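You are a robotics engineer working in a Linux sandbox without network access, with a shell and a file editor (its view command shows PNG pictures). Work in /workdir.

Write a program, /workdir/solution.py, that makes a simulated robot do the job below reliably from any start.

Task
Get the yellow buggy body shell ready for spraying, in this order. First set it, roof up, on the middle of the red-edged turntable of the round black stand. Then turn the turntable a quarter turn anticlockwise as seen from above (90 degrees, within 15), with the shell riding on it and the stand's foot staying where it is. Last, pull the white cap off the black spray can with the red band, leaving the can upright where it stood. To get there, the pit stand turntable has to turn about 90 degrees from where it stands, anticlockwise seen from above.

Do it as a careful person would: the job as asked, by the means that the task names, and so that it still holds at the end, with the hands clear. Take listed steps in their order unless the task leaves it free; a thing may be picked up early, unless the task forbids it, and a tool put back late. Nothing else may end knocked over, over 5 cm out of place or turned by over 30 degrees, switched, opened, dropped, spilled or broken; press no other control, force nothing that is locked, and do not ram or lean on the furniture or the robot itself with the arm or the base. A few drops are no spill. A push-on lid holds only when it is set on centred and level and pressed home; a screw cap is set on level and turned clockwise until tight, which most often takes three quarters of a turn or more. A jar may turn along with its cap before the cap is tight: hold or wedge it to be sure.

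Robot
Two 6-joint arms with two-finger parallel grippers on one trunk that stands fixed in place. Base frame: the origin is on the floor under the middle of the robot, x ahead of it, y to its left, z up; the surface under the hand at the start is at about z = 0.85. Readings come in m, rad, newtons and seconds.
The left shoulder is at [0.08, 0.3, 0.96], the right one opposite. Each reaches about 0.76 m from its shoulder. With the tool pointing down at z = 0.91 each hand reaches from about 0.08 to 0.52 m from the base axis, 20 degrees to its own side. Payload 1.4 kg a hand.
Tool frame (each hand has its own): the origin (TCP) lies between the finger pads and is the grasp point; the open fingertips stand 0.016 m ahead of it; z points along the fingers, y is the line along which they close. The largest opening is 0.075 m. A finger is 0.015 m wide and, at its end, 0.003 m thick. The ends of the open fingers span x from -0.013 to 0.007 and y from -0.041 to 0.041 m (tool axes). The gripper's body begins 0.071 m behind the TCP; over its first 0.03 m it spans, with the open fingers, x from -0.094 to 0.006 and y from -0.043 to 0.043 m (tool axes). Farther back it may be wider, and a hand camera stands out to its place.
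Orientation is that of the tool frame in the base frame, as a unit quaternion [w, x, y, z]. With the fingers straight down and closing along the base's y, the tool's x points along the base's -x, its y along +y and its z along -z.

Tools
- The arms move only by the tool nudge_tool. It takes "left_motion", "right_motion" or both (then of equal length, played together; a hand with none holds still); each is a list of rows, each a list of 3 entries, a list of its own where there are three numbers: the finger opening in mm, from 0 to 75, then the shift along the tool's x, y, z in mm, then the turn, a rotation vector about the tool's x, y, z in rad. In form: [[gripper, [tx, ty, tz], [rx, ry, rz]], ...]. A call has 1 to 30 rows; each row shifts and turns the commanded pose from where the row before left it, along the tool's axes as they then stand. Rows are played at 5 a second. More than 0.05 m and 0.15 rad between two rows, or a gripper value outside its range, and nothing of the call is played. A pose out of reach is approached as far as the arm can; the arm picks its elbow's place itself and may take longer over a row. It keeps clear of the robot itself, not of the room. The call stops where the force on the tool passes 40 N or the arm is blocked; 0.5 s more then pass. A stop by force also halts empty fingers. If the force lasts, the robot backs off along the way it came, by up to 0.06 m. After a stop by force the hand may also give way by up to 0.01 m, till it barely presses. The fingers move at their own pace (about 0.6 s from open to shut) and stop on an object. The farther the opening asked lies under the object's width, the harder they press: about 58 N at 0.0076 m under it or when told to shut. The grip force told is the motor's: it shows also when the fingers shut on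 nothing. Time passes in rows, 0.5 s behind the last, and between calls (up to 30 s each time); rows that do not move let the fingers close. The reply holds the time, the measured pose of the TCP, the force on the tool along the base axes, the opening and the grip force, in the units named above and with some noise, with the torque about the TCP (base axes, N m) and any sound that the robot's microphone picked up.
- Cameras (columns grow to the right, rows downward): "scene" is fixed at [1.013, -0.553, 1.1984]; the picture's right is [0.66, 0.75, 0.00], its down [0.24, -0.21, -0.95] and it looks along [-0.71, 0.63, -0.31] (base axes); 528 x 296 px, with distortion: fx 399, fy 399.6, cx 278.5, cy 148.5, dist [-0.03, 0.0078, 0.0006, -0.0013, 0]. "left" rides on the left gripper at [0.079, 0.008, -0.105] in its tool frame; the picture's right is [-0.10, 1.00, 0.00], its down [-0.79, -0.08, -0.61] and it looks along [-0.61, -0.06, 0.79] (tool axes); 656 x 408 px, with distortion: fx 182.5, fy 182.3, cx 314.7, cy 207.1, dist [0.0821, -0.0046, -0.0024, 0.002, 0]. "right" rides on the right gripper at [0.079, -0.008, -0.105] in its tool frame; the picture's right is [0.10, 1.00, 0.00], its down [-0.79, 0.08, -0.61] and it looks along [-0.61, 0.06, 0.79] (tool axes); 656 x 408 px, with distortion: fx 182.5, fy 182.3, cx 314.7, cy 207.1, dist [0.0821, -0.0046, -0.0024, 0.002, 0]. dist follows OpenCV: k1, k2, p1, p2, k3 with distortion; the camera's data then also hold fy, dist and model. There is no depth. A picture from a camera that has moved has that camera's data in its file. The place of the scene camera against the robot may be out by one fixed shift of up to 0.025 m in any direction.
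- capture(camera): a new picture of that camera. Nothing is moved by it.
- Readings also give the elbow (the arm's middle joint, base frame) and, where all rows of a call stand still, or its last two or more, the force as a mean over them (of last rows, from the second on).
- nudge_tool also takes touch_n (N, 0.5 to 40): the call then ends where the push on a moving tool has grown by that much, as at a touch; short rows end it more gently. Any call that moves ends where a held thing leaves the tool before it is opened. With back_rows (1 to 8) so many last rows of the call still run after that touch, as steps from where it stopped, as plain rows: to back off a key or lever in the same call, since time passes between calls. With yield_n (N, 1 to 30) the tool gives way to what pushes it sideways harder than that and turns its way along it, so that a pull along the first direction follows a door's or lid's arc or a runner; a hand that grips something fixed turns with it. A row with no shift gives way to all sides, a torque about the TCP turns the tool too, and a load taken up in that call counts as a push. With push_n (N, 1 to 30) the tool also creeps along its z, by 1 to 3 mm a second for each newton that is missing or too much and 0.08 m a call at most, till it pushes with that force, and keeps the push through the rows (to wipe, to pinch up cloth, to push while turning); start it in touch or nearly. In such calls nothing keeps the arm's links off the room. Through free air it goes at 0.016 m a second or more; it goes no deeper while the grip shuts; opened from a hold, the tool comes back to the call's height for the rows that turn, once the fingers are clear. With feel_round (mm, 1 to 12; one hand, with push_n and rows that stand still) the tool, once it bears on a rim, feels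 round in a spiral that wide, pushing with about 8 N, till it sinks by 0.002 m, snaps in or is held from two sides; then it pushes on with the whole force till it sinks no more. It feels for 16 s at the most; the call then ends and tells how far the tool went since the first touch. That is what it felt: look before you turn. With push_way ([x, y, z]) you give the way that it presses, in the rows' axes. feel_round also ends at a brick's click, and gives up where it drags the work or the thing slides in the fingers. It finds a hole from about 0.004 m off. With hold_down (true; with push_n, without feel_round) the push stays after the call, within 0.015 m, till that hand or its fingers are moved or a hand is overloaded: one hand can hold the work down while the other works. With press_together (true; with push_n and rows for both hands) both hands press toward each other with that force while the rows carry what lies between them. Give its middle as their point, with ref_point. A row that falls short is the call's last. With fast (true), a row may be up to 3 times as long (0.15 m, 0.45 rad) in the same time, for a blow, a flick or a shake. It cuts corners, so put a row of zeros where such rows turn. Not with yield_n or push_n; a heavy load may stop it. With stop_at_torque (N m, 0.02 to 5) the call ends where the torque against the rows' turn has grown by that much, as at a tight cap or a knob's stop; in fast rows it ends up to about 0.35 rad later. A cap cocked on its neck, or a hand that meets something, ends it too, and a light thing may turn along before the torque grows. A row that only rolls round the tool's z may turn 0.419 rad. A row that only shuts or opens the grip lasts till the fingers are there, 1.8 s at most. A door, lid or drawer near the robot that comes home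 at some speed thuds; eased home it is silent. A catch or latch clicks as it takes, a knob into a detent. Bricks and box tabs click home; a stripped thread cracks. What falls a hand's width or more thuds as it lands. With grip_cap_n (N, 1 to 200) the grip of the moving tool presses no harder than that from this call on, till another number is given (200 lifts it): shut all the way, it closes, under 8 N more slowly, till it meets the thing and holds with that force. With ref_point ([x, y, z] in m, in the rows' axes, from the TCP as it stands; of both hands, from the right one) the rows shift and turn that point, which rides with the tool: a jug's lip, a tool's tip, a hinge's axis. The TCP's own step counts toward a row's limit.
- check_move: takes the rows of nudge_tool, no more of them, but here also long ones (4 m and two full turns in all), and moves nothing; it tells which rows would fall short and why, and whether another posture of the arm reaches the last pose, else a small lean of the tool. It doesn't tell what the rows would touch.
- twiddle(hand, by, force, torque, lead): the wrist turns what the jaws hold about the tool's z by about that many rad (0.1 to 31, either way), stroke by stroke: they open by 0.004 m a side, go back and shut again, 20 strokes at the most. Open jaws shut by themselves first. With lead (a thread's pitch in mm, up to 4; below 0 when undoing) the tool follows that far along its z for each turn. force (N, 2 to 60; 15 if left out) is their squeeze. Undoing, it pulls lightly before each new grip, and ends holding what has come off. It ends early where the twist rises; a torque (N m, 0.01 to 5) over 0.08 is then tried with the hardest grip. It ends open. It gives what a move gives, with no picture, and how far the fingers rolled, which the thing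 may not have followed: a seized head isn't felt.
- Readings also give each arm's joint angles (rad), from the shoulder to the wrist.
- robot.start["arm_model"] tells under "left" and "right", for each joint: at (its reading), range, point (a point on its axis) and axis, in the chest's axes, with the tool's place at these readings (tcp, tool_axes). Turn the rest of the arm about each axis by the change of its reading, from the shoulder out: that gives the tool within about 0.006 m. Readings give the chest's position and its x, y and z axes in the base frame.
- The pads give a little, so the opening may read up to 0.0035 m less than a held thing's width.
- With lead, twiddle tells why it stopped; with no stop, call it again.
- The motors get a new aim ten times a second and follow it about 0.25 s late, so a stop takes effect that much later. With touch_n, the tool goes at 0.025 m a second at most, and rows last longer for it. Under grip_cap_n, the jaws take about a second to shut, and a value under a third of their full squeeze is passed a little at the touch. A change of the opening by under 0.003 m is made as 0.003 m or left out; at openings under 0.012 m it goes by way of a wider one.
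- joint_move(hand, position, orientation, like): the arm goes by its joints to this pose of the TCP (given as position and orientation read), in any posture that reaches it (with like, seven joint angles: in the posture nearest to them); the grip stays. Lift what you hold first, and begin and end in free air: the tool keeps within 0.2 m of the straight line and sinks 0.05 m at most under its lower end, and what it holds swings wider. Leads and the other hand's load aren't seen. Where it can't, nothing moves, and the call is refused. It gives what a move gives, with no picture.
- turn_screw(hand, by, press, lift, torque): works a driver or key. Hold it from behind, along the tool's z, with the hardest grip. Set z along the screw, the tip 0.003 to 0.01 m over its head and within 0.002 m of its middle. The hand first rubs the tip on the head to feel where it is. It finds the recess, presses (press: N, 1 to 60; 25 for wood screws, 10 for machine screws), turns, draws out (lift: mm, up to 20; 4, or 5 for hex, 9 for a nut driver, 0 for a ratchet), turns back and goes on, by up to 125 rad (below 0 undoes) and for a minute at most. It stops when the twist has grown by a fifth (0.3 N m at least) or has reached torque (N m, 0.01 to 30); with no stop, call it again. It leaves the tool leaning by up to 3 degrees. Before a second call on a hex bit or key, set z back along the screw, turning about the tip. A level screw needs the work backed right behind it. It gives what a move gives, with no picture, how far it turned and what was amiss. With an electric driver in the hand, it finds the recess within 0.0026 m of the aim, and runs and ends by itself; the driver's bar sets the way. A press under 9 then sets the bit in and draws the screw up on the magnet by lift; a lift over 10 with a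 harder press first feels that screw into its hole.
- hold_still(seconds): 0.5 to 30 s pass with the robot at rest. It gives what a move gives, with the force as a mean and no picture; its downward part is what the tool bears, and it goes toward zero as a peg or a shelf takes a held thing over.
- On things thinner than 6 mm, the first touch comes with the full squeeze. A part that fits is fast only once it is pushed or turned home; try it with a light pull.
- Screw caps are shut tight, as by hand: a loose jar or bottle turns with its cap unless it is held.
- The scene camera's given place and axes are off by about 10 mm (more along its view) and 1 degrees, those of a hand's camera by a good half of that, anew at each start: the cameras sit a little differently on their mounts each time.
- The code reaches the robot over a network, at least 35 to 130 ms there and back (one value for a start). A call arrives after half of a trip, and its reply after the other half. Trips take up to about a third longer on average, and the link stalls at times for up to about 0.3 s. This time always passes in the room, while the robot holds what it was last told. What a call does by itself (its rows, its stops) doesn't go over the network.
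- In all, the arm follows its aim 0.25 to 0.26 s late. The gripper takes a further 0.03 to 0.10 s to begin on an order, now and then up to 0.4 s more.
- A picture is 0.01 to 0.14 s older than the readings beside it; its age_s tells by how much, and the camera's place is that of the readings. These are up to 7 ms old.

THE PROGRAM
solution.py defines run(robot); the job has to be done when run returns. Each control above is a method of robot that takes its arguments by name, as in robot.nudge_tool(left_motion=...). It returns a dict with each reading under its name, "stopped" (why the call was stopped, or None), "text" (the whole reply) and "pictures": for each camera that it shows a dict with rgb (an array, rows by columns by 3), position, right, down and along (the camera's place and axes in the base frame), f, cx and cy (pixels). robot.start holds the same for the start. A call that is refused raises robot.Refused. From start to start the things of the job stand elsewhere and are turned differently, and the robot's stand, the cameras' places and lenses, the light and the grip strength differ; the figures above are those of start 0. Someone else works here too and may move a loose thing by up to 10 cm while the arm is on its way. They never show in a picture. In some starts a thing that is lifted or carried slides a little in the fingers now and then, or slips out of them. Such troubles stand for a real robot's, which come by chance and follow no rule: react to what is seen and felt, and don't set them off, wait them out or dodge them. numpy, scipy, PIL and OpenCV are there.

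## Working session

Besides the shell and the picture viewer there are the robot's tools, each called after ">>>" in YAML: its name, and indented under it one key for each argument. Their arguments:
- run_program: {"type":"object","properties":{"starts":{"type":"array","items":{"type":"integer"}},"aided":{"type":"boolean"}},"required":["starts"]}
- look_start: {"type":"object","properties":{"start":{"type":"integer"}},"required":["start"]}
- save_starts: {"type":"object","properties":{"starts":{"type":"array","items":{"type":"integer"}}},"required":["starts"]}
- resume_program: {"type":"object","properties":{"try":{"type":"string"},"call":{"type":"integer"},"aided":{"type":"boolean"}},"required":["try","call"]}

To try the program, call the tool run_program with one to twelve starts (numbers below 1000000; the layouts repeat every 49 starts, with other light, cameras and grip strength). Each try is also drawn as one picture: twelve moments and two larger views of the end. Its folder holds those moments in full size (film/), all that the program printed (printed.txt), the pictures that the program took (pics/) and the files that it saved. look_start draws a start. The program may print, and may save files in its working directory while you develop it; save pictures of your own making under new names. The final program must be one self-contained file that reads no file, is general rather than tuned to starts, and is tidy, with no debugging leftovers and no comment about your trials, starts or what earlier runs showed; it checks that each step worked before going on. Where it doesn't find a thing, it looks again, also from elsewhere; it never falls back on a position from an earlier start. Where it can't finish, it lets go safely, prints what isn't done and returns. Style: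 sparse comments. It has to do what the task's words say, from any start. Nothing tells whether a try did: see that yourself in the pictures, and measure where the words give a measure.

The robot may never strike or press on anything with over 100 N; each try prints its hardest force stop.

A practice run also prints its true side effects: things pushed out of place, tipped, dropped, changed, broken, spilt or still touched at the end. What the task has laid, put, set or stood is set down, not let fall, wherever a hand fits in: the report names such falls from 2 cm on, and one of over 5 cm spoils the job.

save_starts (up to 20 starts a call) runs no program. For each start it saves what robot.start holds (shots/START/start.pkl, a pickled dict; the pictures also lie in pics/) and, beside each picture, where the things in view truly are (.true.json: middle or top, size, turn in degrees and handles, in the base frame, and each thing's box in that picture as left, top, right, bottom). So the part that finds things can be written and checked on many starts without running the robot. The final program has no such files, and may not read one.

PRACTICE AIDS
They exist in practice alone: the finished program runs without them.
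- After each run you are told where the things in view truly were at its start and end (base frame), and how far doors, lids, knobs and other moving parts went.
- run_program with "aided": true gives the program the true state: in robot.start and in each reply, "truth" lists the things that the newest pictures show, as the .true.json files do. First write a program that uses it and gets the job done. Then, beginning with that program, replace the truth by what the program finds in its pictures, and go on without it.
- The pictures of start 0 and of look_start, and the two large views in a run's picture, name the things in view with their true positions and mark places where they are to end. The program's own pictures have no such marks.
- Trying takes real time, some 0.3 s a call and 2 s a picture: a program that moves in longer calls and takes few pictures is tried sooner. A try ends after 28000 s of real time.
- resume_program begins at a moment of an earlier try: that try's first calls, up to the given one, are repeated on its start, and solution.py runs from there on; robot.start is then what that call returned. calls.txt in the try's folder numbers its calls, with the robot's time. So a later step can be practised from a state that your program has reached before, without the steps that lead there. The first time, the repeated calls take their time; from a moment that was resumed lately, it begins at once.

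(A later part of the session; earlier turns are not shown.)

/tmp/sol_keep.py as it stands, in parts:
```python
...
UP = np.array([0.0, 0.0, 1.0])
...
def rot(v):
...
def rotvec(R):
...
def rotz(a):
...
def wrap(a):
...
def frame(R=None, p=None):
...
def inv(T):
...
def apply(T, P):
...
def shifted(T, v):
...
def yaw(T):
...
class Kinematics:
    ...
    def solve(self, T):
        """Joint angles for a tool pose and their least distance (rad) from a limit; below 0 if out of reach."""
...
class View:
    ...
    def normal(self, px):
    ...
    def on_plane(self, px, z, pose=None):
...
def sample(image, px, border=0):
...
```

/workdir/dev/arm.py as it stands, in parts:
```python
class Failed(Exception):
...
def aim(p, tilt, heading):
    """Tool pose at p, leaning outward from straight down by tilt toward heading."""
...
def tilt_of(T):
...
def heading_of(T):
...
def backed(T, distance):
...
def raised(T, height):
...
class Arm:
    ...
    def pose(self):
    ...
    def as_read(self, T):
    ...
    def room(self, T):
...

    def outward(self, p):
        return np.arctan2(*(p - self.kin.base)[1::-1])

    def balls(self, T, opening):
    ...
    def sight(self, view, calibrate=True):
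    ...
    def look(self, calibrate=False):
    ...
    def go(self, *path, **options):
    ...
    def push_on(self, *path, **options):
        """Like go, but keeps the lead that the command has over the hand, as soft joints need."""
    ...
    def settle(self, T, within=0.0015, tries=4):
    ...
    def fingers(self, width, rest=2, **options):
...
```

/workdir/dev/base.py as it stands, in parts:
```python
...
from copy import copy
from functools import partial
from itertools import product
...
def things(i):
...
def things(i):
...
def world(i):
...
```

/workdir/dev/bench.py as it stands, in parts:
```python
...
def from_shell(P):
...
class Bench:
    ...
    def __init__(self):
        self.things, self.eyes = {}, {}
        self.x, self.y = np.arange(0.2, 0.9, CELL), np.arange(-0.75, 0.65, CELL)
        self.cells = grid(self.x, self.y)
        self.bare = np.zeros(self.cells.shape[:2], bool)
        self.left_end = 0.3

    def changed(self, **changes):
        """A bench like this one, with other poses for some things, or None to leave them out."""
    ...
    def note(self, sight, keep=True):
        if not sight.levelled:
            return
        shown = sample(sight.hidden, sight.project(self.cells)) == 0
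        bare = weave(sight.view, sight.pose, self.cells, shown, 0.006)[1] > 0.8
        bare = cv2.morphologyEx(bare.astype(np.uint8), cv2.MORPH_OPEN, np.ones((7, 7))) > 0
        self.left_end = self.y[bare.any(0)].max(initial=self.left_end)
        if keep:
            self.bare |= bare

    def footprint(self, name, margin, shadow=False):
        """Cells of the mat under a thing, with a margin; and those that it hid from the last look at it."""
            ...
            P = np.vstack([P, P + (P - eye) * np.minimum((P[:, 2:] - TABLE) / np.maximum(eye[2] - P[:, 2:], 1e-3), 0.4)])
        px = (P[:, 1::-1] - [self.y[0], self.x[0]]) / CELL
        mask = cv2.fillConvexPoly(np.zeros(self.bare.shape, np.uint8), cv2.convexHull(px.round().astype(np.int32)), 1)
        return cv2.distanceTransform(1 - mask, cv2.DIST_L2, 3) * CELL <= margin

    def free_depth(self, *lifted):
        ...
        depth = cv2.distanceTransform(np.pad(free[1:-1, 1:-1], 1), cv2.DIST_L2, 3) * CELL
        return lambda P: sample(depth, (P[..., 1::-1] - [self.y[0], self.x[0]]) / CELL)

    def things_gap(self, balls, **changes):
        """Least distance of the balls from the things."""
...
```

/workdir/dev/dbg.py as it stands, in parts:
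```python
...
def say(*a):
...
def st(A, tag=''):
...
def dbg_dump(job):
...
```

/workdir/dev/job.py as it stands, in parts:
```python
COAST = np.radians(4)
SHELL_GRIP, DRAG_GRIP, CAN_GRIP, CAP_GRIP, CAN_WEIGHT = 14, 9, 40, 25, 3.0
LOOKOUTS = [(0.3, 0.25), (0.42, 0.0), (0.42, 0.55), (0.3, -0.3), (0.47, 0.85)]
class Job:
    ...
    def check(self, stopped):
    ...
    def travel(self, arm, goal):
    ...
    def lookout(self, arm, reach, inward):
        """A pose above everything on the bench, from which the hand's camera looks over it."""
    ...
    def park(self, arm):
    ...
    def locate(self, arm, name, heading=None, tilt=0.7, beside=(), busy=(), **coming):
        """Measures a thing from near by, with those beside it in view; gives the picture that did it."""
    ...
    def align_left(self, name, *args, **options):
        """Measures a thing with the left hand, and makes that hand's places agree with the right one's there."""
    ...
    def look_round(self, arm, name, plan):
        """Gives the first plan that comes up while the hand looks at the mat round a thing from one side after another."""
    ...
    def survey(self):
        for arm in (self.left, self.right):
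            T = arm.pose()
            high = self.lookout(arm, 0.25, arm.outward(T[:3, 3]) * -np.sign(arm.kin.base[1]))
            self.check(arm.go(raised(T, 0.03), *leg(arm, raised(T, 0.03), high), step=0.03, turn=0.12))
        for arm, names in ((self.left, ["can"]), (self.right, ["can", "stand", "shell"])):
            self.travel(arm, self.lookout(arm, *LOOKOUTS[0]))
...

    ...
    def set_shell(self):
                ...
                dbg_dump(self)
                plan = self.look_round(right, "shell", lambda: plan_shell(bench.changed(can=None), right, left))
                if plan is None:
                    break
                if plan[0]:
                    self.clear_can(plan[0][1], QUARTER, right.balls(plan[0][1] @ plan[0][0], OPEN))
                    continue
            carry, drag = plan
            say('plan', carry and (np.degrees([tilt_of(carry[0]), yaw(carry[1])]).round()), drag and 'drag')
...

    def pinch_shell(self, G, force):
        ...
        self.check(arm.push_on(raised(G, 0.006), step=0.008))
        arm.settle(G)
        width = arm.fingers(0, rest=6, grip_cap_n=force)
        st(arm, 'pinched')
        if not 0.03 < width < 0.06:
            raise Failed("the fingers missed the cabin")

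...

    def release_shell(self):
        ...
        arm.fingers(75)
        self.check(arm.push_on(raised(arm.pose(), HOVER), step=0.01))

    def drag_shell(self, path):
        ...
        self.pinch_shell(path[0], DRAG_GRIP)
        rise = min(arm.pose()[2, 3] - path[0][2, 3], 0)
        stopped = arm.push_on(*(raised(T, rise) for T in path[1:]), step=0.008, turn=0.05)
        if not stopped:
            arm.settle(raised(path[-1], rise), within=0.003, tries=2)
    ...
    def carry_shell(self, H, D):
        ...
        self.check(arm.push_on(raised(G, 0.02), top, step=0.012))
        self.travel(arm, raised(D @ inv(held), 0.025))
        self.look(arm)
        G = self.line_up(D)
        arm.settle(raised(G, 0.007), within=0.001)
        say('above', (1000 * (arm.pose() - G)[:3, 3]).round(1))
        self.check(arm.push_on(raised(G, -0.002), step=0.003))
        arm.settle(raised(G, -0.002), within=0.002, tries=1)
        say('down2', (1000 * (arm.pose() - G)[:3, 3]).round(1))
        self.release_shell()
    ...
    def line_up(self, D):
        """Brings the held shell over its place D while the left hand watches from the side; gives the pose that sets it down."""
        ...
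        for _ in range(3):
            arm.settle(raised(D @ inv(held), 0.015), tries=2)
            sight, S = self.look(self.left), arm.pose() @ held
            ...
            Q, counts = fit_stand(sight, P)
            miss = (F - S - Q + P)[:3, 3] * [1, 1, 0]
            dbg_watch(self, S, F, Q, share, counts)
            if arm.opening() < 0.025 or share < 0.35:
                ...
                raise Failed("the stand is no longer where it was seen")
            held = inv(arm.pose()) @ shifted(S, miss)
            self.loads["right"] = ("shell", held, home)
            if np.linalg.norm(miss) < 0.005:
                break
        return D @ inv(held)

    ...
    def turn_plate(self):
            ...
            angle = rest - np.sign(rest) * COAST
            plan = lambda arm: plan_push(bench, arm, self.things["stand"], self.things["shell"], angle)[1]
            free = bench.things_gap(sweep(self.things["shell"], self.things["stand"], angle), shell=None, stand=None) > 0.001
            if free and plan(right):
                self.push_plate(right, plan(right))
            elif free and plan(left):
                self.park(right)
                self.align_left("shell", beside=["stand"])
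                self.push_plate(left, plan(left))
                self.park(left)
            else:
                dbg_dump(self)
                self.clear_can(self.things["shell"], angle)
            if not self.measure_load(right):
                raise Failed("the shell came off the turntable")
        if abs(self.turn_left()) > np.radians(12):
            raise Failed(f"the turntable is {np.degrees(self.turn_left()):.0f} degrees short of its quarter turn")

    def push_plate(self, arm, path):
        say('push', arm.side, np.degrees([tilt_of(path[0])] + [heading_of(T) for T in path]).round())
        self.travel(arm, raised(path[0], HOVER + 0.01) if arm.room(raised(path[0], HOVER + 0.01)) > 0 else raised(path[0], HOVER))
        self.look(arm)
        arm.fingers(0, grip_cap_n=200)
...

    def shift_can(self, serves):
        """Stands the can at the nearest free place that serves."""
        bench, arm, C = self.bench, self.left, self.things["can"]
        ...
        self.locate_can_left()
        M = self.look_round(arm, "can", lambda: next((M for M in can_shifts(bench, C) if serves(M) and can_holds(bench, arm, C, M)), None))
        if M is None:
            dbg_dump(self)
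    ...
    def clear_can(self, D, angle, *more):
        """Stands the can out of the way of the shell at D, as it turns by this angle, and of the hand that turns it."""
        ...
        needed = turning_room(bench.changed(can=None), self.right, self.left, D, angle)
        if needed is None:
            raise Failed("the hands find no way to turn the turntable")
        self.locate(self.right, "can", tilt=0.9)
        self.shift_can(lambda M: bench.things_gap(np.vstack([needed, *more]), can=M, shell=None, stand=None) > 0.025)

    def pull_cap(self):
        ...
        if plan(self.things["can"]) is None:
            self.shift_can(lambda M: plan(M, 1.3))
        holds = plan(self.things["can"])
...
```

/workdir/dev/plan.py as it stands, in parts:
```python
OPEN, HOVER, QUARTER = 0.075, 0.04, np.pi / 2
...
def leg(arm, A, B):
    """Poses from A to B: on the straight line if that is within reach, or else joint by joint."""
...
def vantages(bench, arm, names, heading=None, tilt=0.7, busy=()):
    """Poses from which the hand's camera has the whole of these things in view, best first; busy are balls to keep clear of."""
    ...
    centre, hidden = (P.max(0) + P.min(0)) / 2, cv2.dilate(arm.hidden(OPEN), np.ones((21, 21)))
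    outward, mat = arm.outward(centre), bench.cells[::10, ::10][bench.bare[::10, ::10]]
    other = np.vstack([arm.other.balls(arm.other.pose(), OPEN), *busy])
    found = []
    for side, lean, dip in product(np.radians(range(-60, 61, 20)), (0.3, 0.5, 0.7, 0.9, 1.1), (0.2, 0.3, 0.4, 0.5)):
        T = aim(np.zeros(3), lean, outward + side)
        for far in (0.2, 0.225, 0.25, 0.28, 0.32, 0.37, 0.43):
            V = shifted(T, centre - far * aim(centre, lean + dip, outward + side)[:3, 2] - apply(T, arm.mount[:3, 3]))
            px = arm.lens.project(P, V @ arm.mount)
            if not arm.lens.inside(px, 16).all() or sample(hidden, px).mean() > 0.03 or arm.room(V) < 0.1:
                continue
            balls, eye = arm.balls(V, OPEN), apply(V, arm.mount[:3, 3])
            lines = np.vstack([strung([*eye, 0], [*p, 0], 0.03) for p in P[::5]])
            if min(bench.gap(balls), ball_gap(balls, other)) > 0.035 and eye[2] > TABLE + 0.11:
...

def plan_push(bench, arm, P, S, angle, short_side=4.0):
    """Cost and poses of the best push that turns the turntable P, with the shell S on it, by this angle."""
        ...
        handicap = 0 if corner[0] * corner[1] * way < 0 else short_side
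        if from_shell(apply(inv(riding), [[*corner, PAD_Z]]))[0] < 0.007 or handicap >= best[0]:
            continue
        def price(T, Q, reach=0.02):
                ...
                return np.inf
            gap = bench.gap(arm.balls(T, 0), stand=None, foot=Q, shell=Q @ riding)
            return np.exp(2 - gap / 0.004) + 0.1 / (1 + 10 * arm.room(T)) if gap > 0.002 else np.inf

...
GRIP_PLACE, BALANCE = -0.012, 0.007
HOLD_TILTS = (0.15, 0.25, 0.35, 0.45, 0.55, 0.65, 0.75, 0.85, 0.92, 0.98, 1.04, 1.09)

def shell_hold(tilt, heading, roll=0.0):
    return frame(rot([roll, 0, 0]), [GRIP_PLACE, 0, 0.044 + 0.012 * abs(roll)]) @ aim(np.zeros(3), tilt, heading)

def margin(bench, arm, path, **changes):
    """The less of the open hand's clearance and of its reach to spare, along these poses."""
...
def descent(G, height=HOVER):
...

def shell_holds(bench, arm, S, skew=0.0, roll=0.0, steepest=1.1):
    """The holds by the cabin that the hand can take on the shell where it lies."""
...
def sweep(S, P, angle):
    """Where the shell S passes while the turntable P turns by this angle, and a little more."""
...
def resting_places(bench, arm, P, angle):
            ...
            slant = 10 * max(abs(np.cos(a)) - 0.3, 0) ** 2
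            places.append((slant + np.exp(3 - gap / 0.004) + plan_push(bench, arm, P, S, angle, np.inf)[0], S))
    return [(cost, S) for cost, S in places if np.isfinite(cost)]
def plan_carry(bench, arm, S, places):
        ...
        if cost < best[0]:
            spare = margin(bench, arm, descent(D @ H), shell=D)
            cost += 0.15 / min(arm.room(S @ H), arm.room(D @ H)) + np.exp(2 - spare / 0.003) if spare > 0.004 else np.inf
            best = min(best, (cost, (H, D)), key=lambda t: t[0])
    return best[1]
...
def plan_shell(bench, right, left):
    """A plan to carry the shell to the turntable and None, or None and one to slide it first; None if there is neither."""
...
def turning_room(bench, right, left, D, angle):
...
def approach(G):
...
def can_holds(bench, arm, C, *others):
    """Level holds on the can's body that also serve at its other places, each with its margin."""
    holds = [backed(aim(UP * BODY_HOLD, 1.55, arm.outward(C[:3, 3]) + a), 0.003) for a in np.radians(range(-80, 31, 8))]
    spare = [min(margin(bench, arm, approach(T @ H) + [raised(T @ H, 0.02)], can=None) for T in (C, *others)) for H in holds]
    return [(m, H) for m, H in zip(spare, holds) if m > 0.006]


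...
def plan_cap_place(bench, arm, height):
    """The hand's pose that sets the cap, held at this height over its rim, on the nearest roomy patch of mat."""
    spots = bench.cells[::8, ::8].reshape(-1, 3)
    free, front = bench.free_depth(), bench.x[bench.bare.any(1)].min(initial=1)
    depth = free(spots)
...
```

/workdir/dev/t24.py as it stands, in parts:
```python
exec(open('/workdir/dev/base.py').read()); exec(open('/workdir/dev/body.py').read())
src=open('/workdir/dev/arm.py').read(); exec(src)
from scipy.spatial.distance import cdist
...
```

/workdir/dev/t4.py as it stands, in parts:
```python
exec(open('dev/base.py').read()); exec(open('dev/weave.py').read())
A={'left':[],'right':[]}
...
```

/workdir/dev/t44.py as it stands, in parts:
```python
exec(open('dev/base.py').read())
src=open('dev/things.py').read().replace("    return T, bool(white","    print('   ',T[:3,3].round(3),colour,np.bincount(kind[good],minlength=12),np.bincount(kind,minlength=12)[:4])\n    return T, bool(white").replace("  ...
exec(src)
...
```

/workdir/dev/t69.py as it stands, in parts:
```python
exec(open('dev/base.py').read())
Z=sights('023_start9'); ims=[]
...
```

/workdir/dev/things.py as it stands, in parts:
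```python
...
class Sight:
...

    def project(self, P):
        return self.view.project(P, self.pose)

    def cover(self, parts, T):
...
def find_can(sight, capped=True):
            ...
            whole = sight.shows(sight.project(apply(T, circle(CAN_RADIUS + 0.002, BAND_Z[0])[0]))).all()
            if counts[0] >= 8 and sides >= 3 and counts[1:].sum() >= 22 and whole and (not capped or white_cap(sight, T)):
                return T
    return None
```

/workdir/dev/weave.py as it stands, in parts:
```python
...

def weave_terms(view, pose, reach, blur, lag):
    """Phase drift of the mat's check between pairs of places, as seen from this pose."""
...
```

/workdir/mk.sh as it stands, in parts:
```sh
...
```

View /workdir/v/a.png

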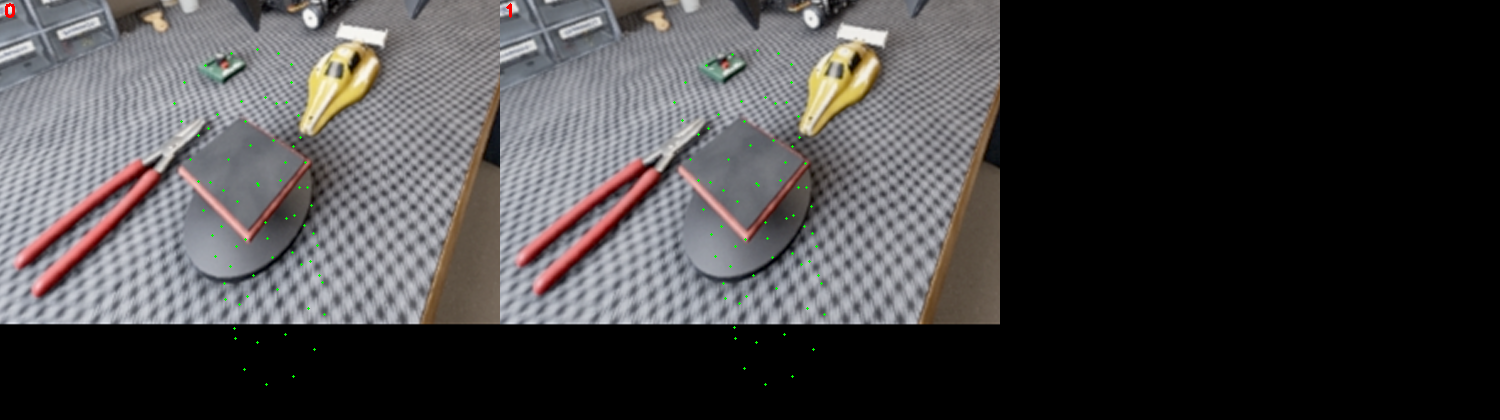

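```bash
cd /workdir && python3 - <<'EOF'
def sub(p,*pairs):
    s=open(p).read()
    for a,b in pairs:
        assert s.count(a)==1,(p,a,s.count(a)); s=s.replace(a,b)
    open(p,'w').write(s)
sub('dev/weave.py',('''def weave_terms(''','''MAT_X, MAT_Y = np.arange(0.2, 0.9, CELL), np.arange(-0.75, 0.65, CELL)
CELLS = grid(MAT_X, MAT_Y)


def on_map(P):
    """Column and row of points in a map of the cells."""
    return (P[..., 1::-1] - [MAT_Y[0], MAT_X[0]]) / CELL


def weave_terms('''))
sub('dev/things.py',('''    def project(self, P):
        return self.view.project(P, self.pose)
''','''    @cached_property
    def bare(self):
        """Map of the cells where the mat's check shows."""
        shown = sample(self.hidden, self.project(CELLS)) == 0
        bare = weave(self.view, self.pose, CELLS, shown, 0.006)[1] > 0.8
        return cv2.morphologyEx(bare.astype(np.uint8), cv2.MORPH_OPEN, np.ones((7, 7)))

    def project(self, P):
        return self.view.project(P, self.pose)
'''),
('''            if counts[0] >= 8 and sides >= 3 and counts[1:].sum() >= 22 and whole and (not capped or white_cap(sight, T)):
                return T''','''            behind = sight.view.on_plane(sight.project(apply(T, np.outer(np.linspace(0, 0.14, 15), UP))), TABLE, sight.pose)
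            solid = sample(sight.bare, on_map(behind)).sum() < 2
            if counts[0] >= 8 and sides >= 3 and counts[1:].sum() >= 22 and whole and solid and (not capped or white_cap(sight, T)):
                return T'''))
sub('dev/bench.py',('''        self.x, self.y = np.arange(0.2, 0.9, CELL), np.arange(-0.75, 0.65, CELL)
        self.cells = grid(self.x, self.y)
        self.bare = np.zeros(self.cells.shape[:2], bool)''','''        self.bare = np.zeros(CELLS.shape[:2], bool)'''),
('''        if not sight.levelled:
            return
        shown = sample(sight.hidden, sight.project(self.cells)) == 0
        bare = weave(sight.view, sight.pose, self.cells, shown, 0.006)[1] > 0.8
        bare = cv2.morphologyEx(bare.astype(np.uint8), cv2.MORPH_OPEN, np.ones((7, 7))) > 0
        self.left_end = self.y[bare.any(0)].max(initial=self.left_end)
        if keep:
            self.bare |= bare
''','''        if sight.levelled:
            self.left_end = MAT_Y[sight.bare.any(0)].max(initial=self.left_end)
            self.bare |= keep & (sight.bare > 0)
'''),
('''        px = (P[:, 1::-1] - [self.y[0], self.x[0]]) / CELL
''',''),("cv2.convexHull(px.round().astype(np.int32))","cv2.convexHull(on_map(P).round().astype(np.int32))"),
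("sample(depth, (P[..., 1::-1] - [self.y[0], self.x[0]]) / CELL)","sample(depth, on_map(P))"))
sub('dev/arm.py',('''    def outward(self, p):''','''    def reaching(self, T, most=0.15):
        """The pose T, leaning outward by as much more as it takes to reach it."""
        leaning = (T @ frame(rot([0, a, 0])) for a in np.arange(0, most + 0.001, 0.015))
        return next((U for U in leaning if self.room(U) > 0.1), T)

    def outward(self, p):'''))
sub('dev/plan.py',("bench.cells[::10, ::10]","CELLS[::10, ::10]"),("bench.cells[::8, ::8]","CELLS[::8, ::8]"),("bench.x[bench.bare","MAT_X[bench.bare"),
("0.98, 1.04, 1.09)","0.98, 1.04, 1.09, 1.15, 1.2)"),("0.044 + 0.012 * abs(roll)","0.0425 + 0.012 * abs(roll)"),("roll=0.0, steepest=1.1)","roll=0.0, steepest=1.2)"),
('''            gap = bench.gap(arm.balls(T, 0), stand=None, foot=Q, shell=Q @ riding)
            return np.exp(2 - gap / 0.004) + 0.1 / (1 + 10 * arm.room(T)) if gap > 0.002 else np.inf''',
'''            balls = arm.balls(T, 0)
            gap = bench.gap(balls, stand=None, foot=Q, shell=None)
            graze = (from_shell(apply(inv(Q @ riding), balls[:, :3])) - balls[:, 3]).min()
            return np.exp(2 - min(gap, graze) / 0.004) + 0.1 / (1 + 10 * arm.room(T)) if gap > 0.002 and graze > least else np.inf'''),
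("def plan_push(bench, arm, P, S, angle, short_side=4.0):","def plan_push(bench, arm, P, S, angle, short_side=8.0, least=-0.003):"),
("[[*corner, PAD_Z]]))[0] < 0.007 or","[[*corner, PAD_Z]]))[0] < least + 0.005 or"),
("plan_push(bench, arm, P, S, angle, np.inf)[0]","plan_push(bench, arm, P, S, angle, np.inf, 0.002)[0]"),
('''            spare = margin(bench, arm, descent(D @ H), shell=D)
            cost += 0.15 / min(arm.room(S @ H), arm.room(D @ H)) + np.exp(2 - spare / 0.003) if spare > 0.004 else np.inf
''','''            path = [arm.reaching(T, most) for T, most in zip(descent(D @ H), (0.15, 0.12, 0.09))]
            spare, pitch = margin(bench, arm, path, shell=D), np.mean([tilt_of(T) - tilt_of(H) for T in path])
            cost += 0.15 / min(arm.room(S @ H), arm.room(path[2])) + 100 * pitch + np.exp(2 - spare / 0.003) if spare > 0.004 else np.inf
'''))
sub('dev/job.py',('''            T = arm.pose()
            high = self.lookout(arm, 0.25, arm.outward(T[:3, 3]) * -np.sign(arm.kin.base[1]))
            self.check(arm.go(raised(T, 0.03), *leg(arm, raised(T, 0.03), high), step=0.03, turn=0.12))
''','''            # The can is not seen yet and may stand just behind the hand, so the hand swings outward before it draws back.
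            side, shoulder, T = np.sign(arm.kin.base[1]), frame(p=arm.kin.base), raised(arm.pose(), 0.035)
            swing = side * max(0.3 - side * arm.outward(T[:3, 3]), 0)
            A, B = (shoulder @ frame(rotz(a)) @ inv(shoulder) @ T for a in (swing / 5, swing))
            self.check(arm.go(A, B, step=0.015))
            self.check(arm.go(*leg(arm, B, self.lookout(arm, 0.25, -side * arm.outward(B[:3, 3]))), step=0.03, turn=0.12))
'''),
('''                plan = self.look_round(right, "shell", lambda: plan_shell(bench.changed(can=None), right, left))
                if plan is None:
                    break
                if plan[0]:
                    self.clear_can(plan[0][1], QUARTER, right.balls(plan[0][1] @ plan[0][0], OPEN))
                    continue
''','''                free = self.look_round(right, "shell", lambda: plan_shell(bench.changed(can=None), right, left))
                if free is None:
                    break
                plan = free if free[1] else plan_shell(bench, right, left)
                if plan is None:
                    H, D = free[0]
                    self.clear_can(D, QUARTER, right.balls(D @ H, OPEN))
                    continue
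'''),
('''        arm.settle(G)
        width = arm.fingers(0, rest=6, grip_cap_n=force)
        st(arm, 'pinched')
''','''        for again in (True, False):
            arm.settle(G)
            width = arm.fingers(0, rest=6, grip_cap_n=force)
            st(arm, 'pinched')
            if width > CABIN_WIDTH - 0.003 or not again:
                break
            # The cabin narrows toward its roof, where the fingers slide off.
            G = raised(arm.pose(), -min(CABIN_WIDTH - width, 0.006))
            arm.fingers(60)
'''),
("COAST = np.radians(4)\n","COAST, CABIN_WIDTH = np.radians(4), 0.044\n"),
("self.check(arm.push_on(raised(arm.pose(), HOVER), step=0.01))","self.check(arm.push_on(arm.reaching(raised(arm.pose(), HOVER)), step=0.01))"),
('''        rise = min(arm.pose()[2, 3] - path[0][2, 3], 0)
        stopped = arm.push_on(*(raised(T, rise) for T in path[1:]), step=0.008, turn=0.05)
''','''        rise = min(arm.pose()[2, 3] - path[0][2, 3], 0)
        stopped = arm.push_on(*(raised(T, rise - 0.008) for T in path), step=0.008, turn=0.05)
'''),
('''        self.travel(arm, raised(D @ inv(held), 0.025))
        self.look(arm)
        G = self.line_up(D)
        arm.settle(raised(G, 0.007), within=0.001)
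        say('above', (1000 * (arm.pose() - G)[:3, 3]).round(1))
        self.check(arm.push_on(raised(G, -0.002), step=0.003))
        arm.settle(raised(G, -0.002), within=0.002, tries=1)
''','''        self.travel(arm, arm.reaching(raised(D @ inv(held), 0.025)))
        self.look(arm)
        G = self.line_up(D)
        arm.settle(arm.reaching(raised(G, 0.007)), within=0.001)
        say('above', (1000 * (arm.pose() - G)[:3, 3]).round(1))
        G = arm.reaching(raised(G, -0.002))
        self.check(arm.push_on(G, step=0.003))
        arm.settle(G, within=0.002, tries=1)
'''),
("arm.settle(raised(D @ inv(held), 0.015), tries=2)","arm.settle(arm.reaching(raised(D @ inv(held), 0.015)), tries=2)"),
('''            miss = (F - S - Q + P)[:3, 3] * [1, 1, 0]
''',''),
('''            held = inv(arm.pose()) @ shifted(S, miss)
            self.loads["right"] = ("shell", held, home)
            if np.linalg.norm(miss) < 0.005:
                break
''','''            # Seen from the side, the place along the shell is surer than that across it.
            miss = (F - S - Q + P)[:3, 3] @ D[:3, :3]
            miss *= abs(miss) > [0.004, 0.012, np.inf]
            if not miss.any():
                break
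            held = held @ frame(p=miss)
            self.loads["right"] = ("shell", held, home)
'''),
('''            plan = lambda arm: plan_push(bench, arm, self.things["stand"], self.things["shell"], angle)[1]
            free = bench.things_gap(sweep(self.things["shell"], self.things["stand"], angle), shell=None, stand=None) > 0.001
            if free and plan(right):
                self.push_plate(right, plan(right))
            elif free and plan(left):
                self.park(right)
                self.align_left("shell", beside=["stand"])
                self.push_plate(left, plan(left))
                self.park(left)
            else:
                dbg_dump(self)
                self.clear_can(self.things["shell"], angle)
''','''            plan = lambda arm: plan_push(bench, arm, self.things["stand"], self.things["shell"], angle)
            free = bench.things_gap(sweep(self.things["shell"], self.things["stand"], angle), shell=None, stand=None) > 0.001
            (cost, path), (other_cost, _) = plan(right), plan(left)
            say('costs', cost, other_cost, free)
            if not free or min(cost, other_cost) == np.inf:
                dbg_dump(self)
                self.clear_can(self.things["shell"], angle)
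            elif cost < other_cost + 12:
                self.push_plate(right, path)
            else:
                self.park(right)
                self.align_left("shell", beside=["stand"])
                self.push_plate(left, plan(left)[1])
                self.park(left)
'''),
('''    def push_plate(self, arm, path):
''','''    def push_plate(self, arm, path):
        if path is None:
            raise Failed(f"the {arm.side} hand finds no way to turn the turntable")
'''),
('''        if needed is None:
            raise Failed("the hands find no way to turn the turntable")
        self.locate(self.right, "can", tilt=0.9)
        self.shift_can(lambda M: bench.things_gap(np.vstack([needed, *more]), can=M, shell=None, stand=None) > 0.025)
''','''        gap = lambda M: bench.things_gap(np.vstack([needed, *more]), can=M, shell=None, stand=None)
        if needed is None or gap(self.things["can"]) > 0.015:
            raise Failed("the hands find no way to turn the turntable")
        self.locate(self.right, "can", tilt=0.9)
        self.shift_can(lambda M: gap(M) > 0.025)
'''))
s=open('dev/base.py').read().replace('B.cells','CELLS').replace('B.y[0]','MAT_Y[0]').replace('B.x[0]','MAT_X[0]').replace('import partial','import partial, cached_property'); open('dev/base.py','w').write(s)
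s=open('mk.sh').read().replace('import partial','import cached_property, partial'); open('mk.sh','w').write(s)
EOF
./mk.sh job; python3 dev/t69.py; cat dev/t34.py; python3 -c "
exec(open('dev/base.py').read())
B,L,R=world(0); T=aim([.5,0,.9],1.0,.3); print(tilt_of(T@frame(rot([0,.1,0]))))"
```

```text
exec(open('dev/base.py').read())
deg=lambda a:int(round(np.degrees(a)))
def way(B,R,S,P):
    pl=resting_places(B,R,P,np.pi/2); c=plan_carry(B,R,S,pl)
    if c or not pl: return c,''
    d=plan_drag(B,R,S,pl)
    if d is None: return None,''
    sk=wrap(2*(heading_of(d[0])-yaw(S)))/2
    M=d[-1]@inv(d[0])@S@frame(p=[-.012,0,0])@frame(rotz(sk))@frame(p=[.012,0,0])
    return plan_carry(B,R,M,pl),f"DRAG skew {deg(sk)} roll {deg(d[0][2,1])} tilt {deg(tilt_of(d[0]))} {(d[-1]-d[0])[:2,3].round(2)} {deg(heading_of(d[0]))}>{deg(heading_of(d[-1]))} "
for i in map(int,sys.argv[1:]):
    B,L,R=world(i); t0=time.time(); P=B.things['stand']; S=B.things['shell']; C=home=B.things['can']
    c,line=way(B,R,S,P); line=f'{i} '+line
    if not c:
        del B.things['can']; c,l=way(B,R,S,P); line+=l
        if not c: print(i,'NO WAY',flush=True); continue
        H,D=c; k,path=plan_push(B,R,P,D,np.pi/2); B.things['can']=C
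        balls=np.vstack([sweep(D,P,np.pi/2),R.balls(D@H,OPEN)]+[R.balls(T,0) for T in path])
        C=next(M for M in can_shifts(B,C) if B.things_gap(balls,can=M,shell=None,stand=None)>0.02 and can_holds(B,L,C,M)); B.things['can']=C
        line+=f'CLEAR {(C-home)[:2,3].round(3)} '
    H,D=c; k,path=plan_push(B,R,P,D,np.pi/2)
    line+=f"tilt {deg(tilt_of(H))} D {deg(yaw(D))} gap {B.things_gap(sweep(D,P,np.pi/2),shell=None,stand=None)*1000:.0f} push {k:.1f} t{deg(tilt_of(path[0]))} {deg(heading_of(path[0]))}>{deg(heading_of(path[-1]))}"
    B.things['shell']=P@frame(rotz(np.pi/2))@inv(P)@D; B.things['stand']=P@frame(rotz(np.pi/2))
    line+=f" home {1000*B.things_gap(outline('can',home),can=None):.0f}"
    u=plan_uncap(B,L,R,C,home)
    if u is None:
        for M in can_shifts(B,C):
            u=plan_uncap(B,L,R,M,home,1.3)
            if u: line+=f' | SHIFT {(M-C)[:2,3].round(3)}'; C=M; break
    line+=f" | L {deg(heading_of(u[0]))} R {deg(heading_of(u[1]))} t{deg(tilt_of(u[1]))} g{1000*ball_gap(L.balls(C@u[0],.075),R.balls(C@u[1],.075)):.0f}" if u else ' | NO UNCAP'
    print(line,f'{time.time()-t0:.0f}s',flush=True)
0.8999999999999999Traceback (most recent call last):
  File "/workdir/dev/t69.py", line 8, in <module>
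    mont(ims,3,w=500)
    ~~~~^^^^^^^^^^^^^
  File "/workdir/mont.py", line 4, in mont
    H,W=ims[0].shape[:2]; ims=[cv2.resize(i,(W,H)) for i in ims]
        ~~~^^^
IndexError: list index out of range
```

```bash
cd /workdir && sed -i 's/leaning = (T @ frame(rot(\[0, a, 0\]))/leaning = (T @ frame(rot([0, -a, 0]))/' dev/arm.py && cat > dev/t70.py <<'EOF'
exec(open('dev/base.py').read())
deg=lambda a:int(round(np.degrees(a)))
seed=int(sys.argv[1])
for i in map(int,sys.argv[2:]):
    rng=np.random.default_rng(seed*100+i)
    B,L,R=world(i); t0=time.time()
    for A in (L,R):
        A.turn_error=rot(rng.normal(0,.05,3)); A.shift_error=np.array([0,0,rng.normal(-.003,.005)])
    d=rng.normal(0,.005,2)
    for n in B.things: B.things[n]=shifted(B.things[n],[*d,0])
    P=B.things['stand']; C=home=B.things['can']; line=f'{i} '; ok=True
    for _ in range(4):
        p=plan_shell(B,R,L)
        if p is None:
            p=plan_shell(B.changed(can=None),R,L)
            if p is None: line+='NO WAY'; ok=False; break
            if p[0]:
                H,D=p[0]; need=np.vstack([turning_room(B.changed(can=None),R,L,D,QUARTER),R.balls(D@H,OPEN)]); g=lambda M:B.things_gap(need,can=M,shell=None,stand=None)
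                if g(C)>.015: line+='CAN NOT THE CAUSE'; ok=False; break
                C=next((M for M in can_shifts(B,C) if g(M)>.025 and can_holds(B,L,C,M)),None)
                if C is None: line+='NO CLEAR'; ok=False; break
                B.things['can']=C; line+=f'CLEAR {(C-home)[:2,3].round(3)} '; continue
        if p[0]: break
        d=p[1]; S=B.things['shell']; sk=wrap(2*(heading_of(d[0])-yaw(S)))/2
        M=d[-1]@inv(d[0])@S@frame(p=[-.012,0,0])@frame(rotz(sk))@frame(p=[.012,0,0]); B.things['shell']=lying([*M[:2,3],yaw(M)],TABLE); B.bare|=B.changed(shell=S).footprint('shell',.016,True)
        line+=f"DRAG sk{deg(sk)} ro{deg(d[0][2,1])} "
    if not ok or not p or not p[0]: print(line,'FAIL',flush=True); continue
    H,D=p[0]; ks=[plan_push(B,A,P,D,QUARTER-.07)[0] for A in (R,L)]
    busy=[R.balls(raised(T,up),OPEN) for T,up in product((B.things['shell']@H,D@H),(0,.07))]
    V=vantages(B.changed(shell=raised(D,.015)),L,('stand','shell'),heading_of(D@H)-QUARTER,.7,busy)
    line+=f"t{deg(tilt_of(H))}+{deg(tilt_of(R.reaching(D@H))-tilt_of(H))} D{deg(yaw(D))} push {ks[0]:.0f}/{ks[1]:.0f} "+(f"V{deg(wrap(heading_of(D@H)-heading_of(V[0])))} {np.linalg.norm((V[0]@L.mount-P)[:3,3]):.2f}" if V else 'NO VIEW')
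    B.things['shell']=P@frame(rotz(np.pi/2))@inv(P)@D; B.things['stand']=P@frame(rotz(np.pi/2))
    u=plan_uncap(B,L,R,C,home)
    if u is None:
        for M in can_shifts(B,C):
            u=plan_uncap(B,L,R,M,home,1.3)
            if u and can_holds(B,L,C,M): line+=f' | SHIFT {(M-C)[:2,3].round(2)}'; C=M; break
    line+=f" | t{deg(tilt_of(u[1]))}" if u else ' | NO UNCAP'
    print(line,f'{time.time()-t0:.0f}s',flush=True)
EOF
export OMP_NUM_THREADS=1; (timeout 560 python3 dev/t70.py 1 $(seq 0 2 48) > /tmp/a.txt 2>&1 &  timeout 560 python3 dev/t70.py 1 $(seq 1 2 48) > /tmp/b.txt 2>&1; wait); sort -n /tmp/a.txt /tmp/b.txt
```

```text
0 t49+0 D-130 push 7/8 V86 0.30 | t74 3s
1 t56+0 D-130 push 8/9 V101 0.31 | t86 2s
2 t49+0 D-130 push 7/7 V82 0.31 | NO UNCAP 6s
3 t62+0 D-130 push 8/8 V97 0.31 | t86 2s
4 t53+0 D-130 push 7/8 V84 0.30 | t69 3s
5 t53+0 D-130 push 10/9 V63 0.33 | t57 3s
6 t53+0 D50 push 7/8 V69 0.31 | t57 3s
7 t49+0 D-130 push 7/8 V84 0.30 | SHIFT [-0.05 -0.05] | t74 3s
8 DRAG sk-30 ro0 t56+0 D-130 push 7/8 V80 0.31 | SHIFT [-0.05 -0.02] | t74 5s
9 DRAG sk10 ro0 t49+0 D-130 push 7/8 V86 0.30 | NO UNCAP 7s
10 DRAG sk10 ro0 t53+0 D-130 push 8/8 V64 0.29 | t57 5s
11 t53+0 D-130 push 7/8 V80 0.31 | SHIFT [-0.03 -0.02] | t74 3s
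12 t53+0 D-130 push 7/7 V99 0.31 | SHIFT [-0.08 -0.06] | t74 3s
13 t49+0 D50 push 7/7 V88 0.31 | SHIFT [-0.05 -0.03] | t74 3s
14 DRAG sk30 ro7 t56+0 D-130 push 8/9 V62 0.29 | t63 4s
15 t53+0 D-130 push 7/8 V83 0.30 | t74 3s
16 t53+0 D-130 push 7/7 V80 0.30 | t74 3s
17 CLEAR [-0.015  0.075] t53+0 D50 push 7/7 V85 0.31 | t63 5s
18 t62+0 D40 push inf/8 V80 0.35 | SHIFT [-0.02 -0.06] | t74 3s
19 CLEAR [-0.03  0.03] t53+0 D-130 push 7/8 V84 0.31 | t69 6s
20 t53+0 D50 push 7/7 V85 0.31 | t86 3s
21 DRAG sk0 ro9 t53+0 D-130 push 12/13 V63 0.33 | t63 10s
22 t56+0 D50 push 8/8 V59 0.31 | t69 2s
23 t53+0 D50 push 7/8 V89 0.31 | t57 3s
24 t56+0 D-130 push 7/9 V101 0.31 | t86 3s
25 t53+0 D50 push 7/8 V86 0.31 | SHIFT [-0.06 -0.05] | t74 3s
26 t53+0 D-130 push 7/9 V85 0.31 | t74 3s
27 t49+0 D-130 push 7/8 V87 0.30 | t57 3s
28 t43+0 D50 push 8/8 V65 0.31 | t57 2s
29 t49+0 D50 push 7/8 V85 0.31 | t74 3s
30 t53+0 D-130 push 8/8 V80 0.35 | t63 3s
31 t53+0 D-130 push 7/7 V80 0.30 | t86 3s
32 t37+0 D50 push 7/8 V92 0.31 | t80 3s
33 t56+0 D-130 push 7/9 V101 0.31 | SHIFT [-0.09 -0.08] | t74 3s
34 t53+0 D-130 push 7/9 V85 0.31 | t74 3s
35 CLEAR [-0.015  0.045] t60+0 D50 push 7/8 V82 0.31 | t86 4s
36 t49+0 D-130 push 7/8 V83 0.31 | SHIFT [-0.06 -0.05] | t74 3s
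37 t43+0 D-130 push 7/8 V83 0.31 | t80 3s
38 DRAG sk-10 ro0 t53+0 D-130 push 7/8 V84 0.30 | t63 6s
39 t49+0 D-130 push 7/8 V67 0.29 | t57 4s
40 t62+0 D-130 push 7/inf V86 0.31 | t74 3s
41 CLEAR [-0.015  0.045] t56+0 D-130 push 7/9 V85 0.31 | t69 6s
42 DRAG sk-20 ro0 t53+0 D-130 push 7/9 V107 0.28 | t86 6s
43 t53+0 D-130 push 7/9 V85 0.31 | t63 3s
44 t53+0 D50 push 7/8 V88 0.31 | t69 3s
45 t53+0 D50 push 7/8 V83 0.31 | SHIFT [-0.06 -0.05] | t74 3s
46 t56+0 D50 push 8/8 V63 0.31 | t63 3s
47 t43+0 D50 push 7/8 V90 0.32 | t63 3s
48 DRAG sk-30 ro0 t53+0 D50 push 7/7 V86 0.31 | t80 5s
```

```bash
cd /workdir && cat > dev/t71.py <<'EOF'
exec(open('dev/base.py').read())
for i in (2,9):
    rng=np.random.default_rng(100+i); B,L,R=world(i)
    for A in (L,R):
        A.turn_error=rot(rng.normal(0,.05,3)); A.shift_error=np.array([0,0,rng.normal(-.003,.005)])
    d=rng.normal(0,.005,2)
    for n in B.things: B.things[n]=shifted(B.things[n],[*d,0])
    C=B.things['can']; print(i,C[:2,3],np.degrees(rotvec(L.turn_error)).round(1),np.degrees(rotvec(R.turn_error)).round(1),L.kin.range.round(2).tolist())
    for a in range(-88,31,8):
        H=backed(aim(UP*BODY_HOLD,1.55,L.outward(C[:3,3])+np.radians(a)),.003); path=approach(C@H)
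        print(a,[round(float(L.room(T)),2) for T in path],[round(float(B.gap(L.balls(T,OPEN),can=None)),3) for T in path],L.kin.solve(L.as_read(path[0]))[0].round(2))
EOF
python3 dev/t71.py
```

```text
2 [0.4583 0.2196] [1.8 6.2 2.7] [-1.7  2.5 -0.1] [[-2.58, 3.02], [-1.54, 2.06], [0.0, 0.0], [0.03, 3.05], [-1.54, 1.54], [0.03, 3.11], [-2.06, 2.06]]
-88 [-1.46, -1.3, -1.16] [0.017, 0.016, 0.015] [-0.36  1.46  0.    0.24  2.99  0.57  3.05]
-80 [-1.21, -1.12, -1.07] [0.017, 0.016, 0.015] [-0.39  1.2   0.    0.77  2.75  0.47  3.02]
-72 [-1.07, -1.04, -1.05] [0.017, 0.016, 0.015] [-0.42  1.03  0.    1.13  2.6   0.36  2.98]
-64 [-1.0, -1.06, -1.51] [0.017, 0.016, 0.015] [-0.45  0.91  0.    1.41  2.54  0.25  2.91]
-56 [-1.07, -1.89, -0.12] [0.017, 0.016, 0.015] [-0.46  0.83  0.    1.66  2.6   0.13  2.68]
-48 [-2.05, -0.19, 0.05] [0.017, 0.016, 0.015] [-0.47  0.68  0.    2.29  3.59  0.06  1.22]
-40 [-0.27, -0.03, 0.07] [0.017, 0.016, 0.015] [-0.45  0.34  0.    2.65 -1.81  0.18  0.32]
-32 [-0.11, 0.0, 0.07] [0.017, 0.016, 0.015] [-0.42  0.19  0.    2.79 -1.64  0.35  0.16]
-24 [-0.04, 0.02, 0.07] [0.017, 0.016, 0.015] [-0.35  0.07  0.    2.92 -1.58  0.56  0.1 ]
-16 [0.01, 0.03, 0.06] [0.017, 0.016, 0.015] [-0.23 -0.04  0.    3.02 -1.53  0.81  0.06]
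-8 [-0.03, 0.04, 0.06] [0.017, 0.016, 0.015] [-0.07 -0.15  0.    3.09 -1.47  1.12  0.04]
0 [-0.06, 0.05, 0.06] [0.017, 0.016, 0.015] [ 0.15 -0.21  0.    3.12 -1.43  1.47  0.02]
8 [-0.05, 0.05, 0.07] [0.017, 0.016, 0.015] [ 0.37 -0.19  0.    3.1  -1.43  1.83 -0.  ]
16 [0.0, 0.05, 0.08] [0.017, 0.016, 0.015] [ 0.56 -0.11  0.    3.05 -1.47  2.16 -0.02]
24 [0.02, 0.05, 0.09] [0.017, 0.016, 0.015] [ 0.7  -0.    0.    2.96 -1.51  2.44 -0.04]
9 [0.4359 0.2565] [2.4 3.2 0. ] [ 2.1  1.1 -0.7] [[-2.58, 3.02], [-1.54, 2.06], [0.0, 0.0], [0.03, 3.05], [-1.54, 1.54], [0.03, 3.11], [-2.06, 2.06]]
-88 [-1.25, -1.13, -1.05] [-0.03, 0.015, 0.015] [-0.48  1.23  0.    0.73  2.79  0.56  3.06]
-80 [-1.09, -1.03, -1.0] [-0.033, 0.013, 0.015] [-0.52  1.05  0.    1.09  2.63  0.46  3.04]
-72 [-0.99, -0.97, -1.01] [-0.031, 0.015, 0.015] [-0.56  0.92  0.    1.35  2.52  0.36  3.01]
-64 [-0.93, -0.99, -1.64] [-0.023, 0.016, 0.015] [-0.58  0.82  0.    1.58  2.46  0.25  2.96]
-56 [-0.96, -1.89, -0.07] [-0.009, 0.016, 0.015] [-0.6   0.74  0.    1.8   2.49  0.13  2.79]
-48 [-1.9, -0.1, 0.09] [0.017, 0.016, 0.015] [-0.61  0.64  0.    2.37  3.43  0.05  1.39]
-40 [-0.16, 0.05, 0.13] [0.017, 0.016, 0.015] [-0.6   0.21  0.    2.76 -1.69  0.17  0.28]
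-32 [0.04, 0.11, 0.15] [0.017, 0.016, 0.015] [-0.56  0.03  0.    2.89 -1.5   0.34  0.14]
-24 [0.05, 0.14, 0.16] [0.017, 0.016, 0.015] [-0.49 -0.14  0.    3.01 -1.39  0.55  0.09]
-16 [-0.04, 0.07, 0.18] [0.017, 0.016, 0.015] [-0.36 -0.33  0.    3.09 -1.25  0.82  0.06]
-8 [-0.12, 0.02, 0.16] [0.017, 0.016, 0.015] [-0.16 -0.53  0.    3.15 -1.09  1.16  0.05]
0 [-0.16, 0.01, 0.15] [0.017, 0.016, 0.015] [ 0.1  -0.64  0.    3.16 -0.99  1.56  0.04]
8 [-0.13, 0.03, 0.16] [0.017, 0.016, 0.015] [ 0.36 -0.57  0.    3.14 -1.03  1.96  0.03]
16 [-0.04, 0.07, 0.2] [0.017, 0.016, 0.015] [ 0.57 -0.4   0.    3.09 -1.15  2.3   0.03]
24 [0.06, 0.14, 0.25] [0.017, 0.016, 0.015] [ 0.7  -0.23  0.    3.   -1.24  2.58  0.02]
```

```bash
cd /workdir && python3 - <<'EOF'
exec(open('dev/sub.py').read()) if False else None
open('dev/sub.py','w').write('''def sub(p,*pairs):
    s=open(p).read()
    for a,b in pairs:
        assert s.count(a)==1,(p,a,s.count(a)); s=s.replace(a,b)
    open(p,'w').write(s)
''')
exec(open('dev/sub.py').read())
sub('dev/plan.py',('''    holds = [backed(aim(UP * BODY_HOLD, 1.55, arm.outward(C[:3, 3]) + a), 0.003) for a in np.radians(range(-80, 31, 8))]
    spare = [min(margin(bench, arm, approach(T @ H) + [raised(T @ H, 0.02)], can=None) for T in (C, *others)) for H in holds]
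    return [(m, H) for m, H in zip(spare, holds) if m > 0.006]
''','''    found = []
    for a in np.radians(range(-80, 31, 8)):
        for tilt in (1.55, 1.47, 1.39):
            H = backed(aim(UP * BODY_HOLD, tilt, arm.outward(C[:3, 3]) + a), 0.003)
            spare = min(margin(bench, arm, approach(T @ H) + [raised(T @ H, 0.02)], can=None) for T in (C, *others))
            if spare > 0.008:
                found.append((min(spare, 0.05 * (tilt - 1.2)), H))
                break
    return found
'''),('"""Level holds on','"""Nearly level holds on'))
EOF
export OMP_NUM_THREADS=1; for s in 1 2 3; do (timeout 560 python3 dev/t70.py $s $(seq 0 2 48) > /tmp/a$s.txt 2>&1 &  timeout 560 python3 dev/t70.py $s $(seq 1 2 48) > /tmp/b$s.txt 2>&1; wait); done; grep -E "NO|FAIL|Error|inf/inf|\+[1-9]" /tmp/[ab][123].txt; wc -l /tmp/[ab][123].txt | tail -1
```

```text
/tmp/a2.txt:18 t62+0 D50 push 10/7 V71 0.31 | NO UNCAP 1s
/tmp/a3.txt:18 t62+0 D50 push 24/7 V70 0.31 | NO UNCAP 3s
 147 total
```

```bash
cd /workdir && cat > dev/t71.py <<'EOF'
exec(open('dev/base.py').read())
for sd in (2,3):
    i=18; rng=np.random.default_rng(100*sd+i); B,L,R=world(i)
    for A in (L,R):
        A.turn_error=rot(rng.normal(0,.05,3)); A.shift_error=np.array([0,0,rng.normal(-.003,.005)])
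    d=rng.normal(0,.005,2)
    for n in B.things: B.things[n]=shifted(B.things[n],[*d,0])
    P=B.things['stand']; B.things['shell']=P@lying([0,0,np.radians(140)],PAD_Z)@frame(p=[BALANCE,0,0]); B.things['stand']=P@frame(rotz(QUARTER))
    C=B.things['can']; print(i,C[:2,3],np.degrees(rotvec(L.turn_error)).round(1),np.degrees(rotvec(R.turn_error)).round(1))
    print('here',[round(R.room(aim(C[:3,3]+UP*CAP_HOLD,t,R.outward(C[:3,3]))),2) for t in (1.3,1.4,1.5)],len(can_holds(B,L,C)))
    for M in can_shifts(B,C):
        r=[round(float(R.room(aim(M[:3,3]+UP*CAP_HOLD,t,R.outward(M[:3,3]))),),2) for t in (1.3,1.5)]
        if r[1]>.1: print((M-C)[:2,3].round(3),r,len(can_holds(B,L,M,C)),[plan_uncap(B,L,R,M,C,t) is not None for t in (1.3,1.4,1.5)])
EOF
python3 dev/t71.py | head -40
```

```text
18 [0.4945 0.29  ] [ 3.3 -2.5  1.9] [ 0.6 -0.4  2.2]
here [np.float64(-0.36), np.float64(-0.03), np.float64(0.27)] 11
[ 0.    -0.015] [-0.27, 0.42] 10 [False, False, True]
18 [0.5032 0.298 ] [ 1.4  0.8 -3.8] [3.9 3.5 2.5]
here [np.float64(-0.46), np.float64(-0.32), np.float64(0.03)] 12
[-0.015  0.   ] [-0.39, 0.21] 11 [False, False, False]
[-0.015 -0.015] [-0.3, 0.38] 11 [False, False, True]
[-0.015 -0.03 ] [0.02, 0.51] 11 [False, False, True]
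```

```bash
cd /workdir && python3 - <<'EOF'
exec(open('dev/sub.py').read())
sub('dev/job.py',('''    def shift_can(self, serves):
        """Stands the can at the nearest free place that serves."""''','''    def shift_can(self, *wishes):
        """Stands the can at the nearest free place that meets a wish, the first one if it can be met."""'''),
('''        M = self.look_round(arm, "can", lambda: next((M for M in can_shifts(bench, C) if serves(M) and can_holds(bench, arm, C, M)), None))
''','''        places = lambda: (M for meets in wishes for M in can_shifts(bench, C) if meets(M) and can_holds(bench, arm, C, M))
        M = self.look_round(arm, "can", lambda: next(places(), None))
'''),("self.shift_can(lambda M: plan(M, 1.3))","self.shift_can(lambda M: plan(M, 1.3), lambda M: plan(M, 1.4), plan)"),
("self.shift_can(lambda M: gap(M) > 0.025)","self.shift_can(lambda M: gap(M) > 0.025, lambda M: gap(M) > 0.016)"))
EOF
./mk.sh job
```

```text
(no output)
```

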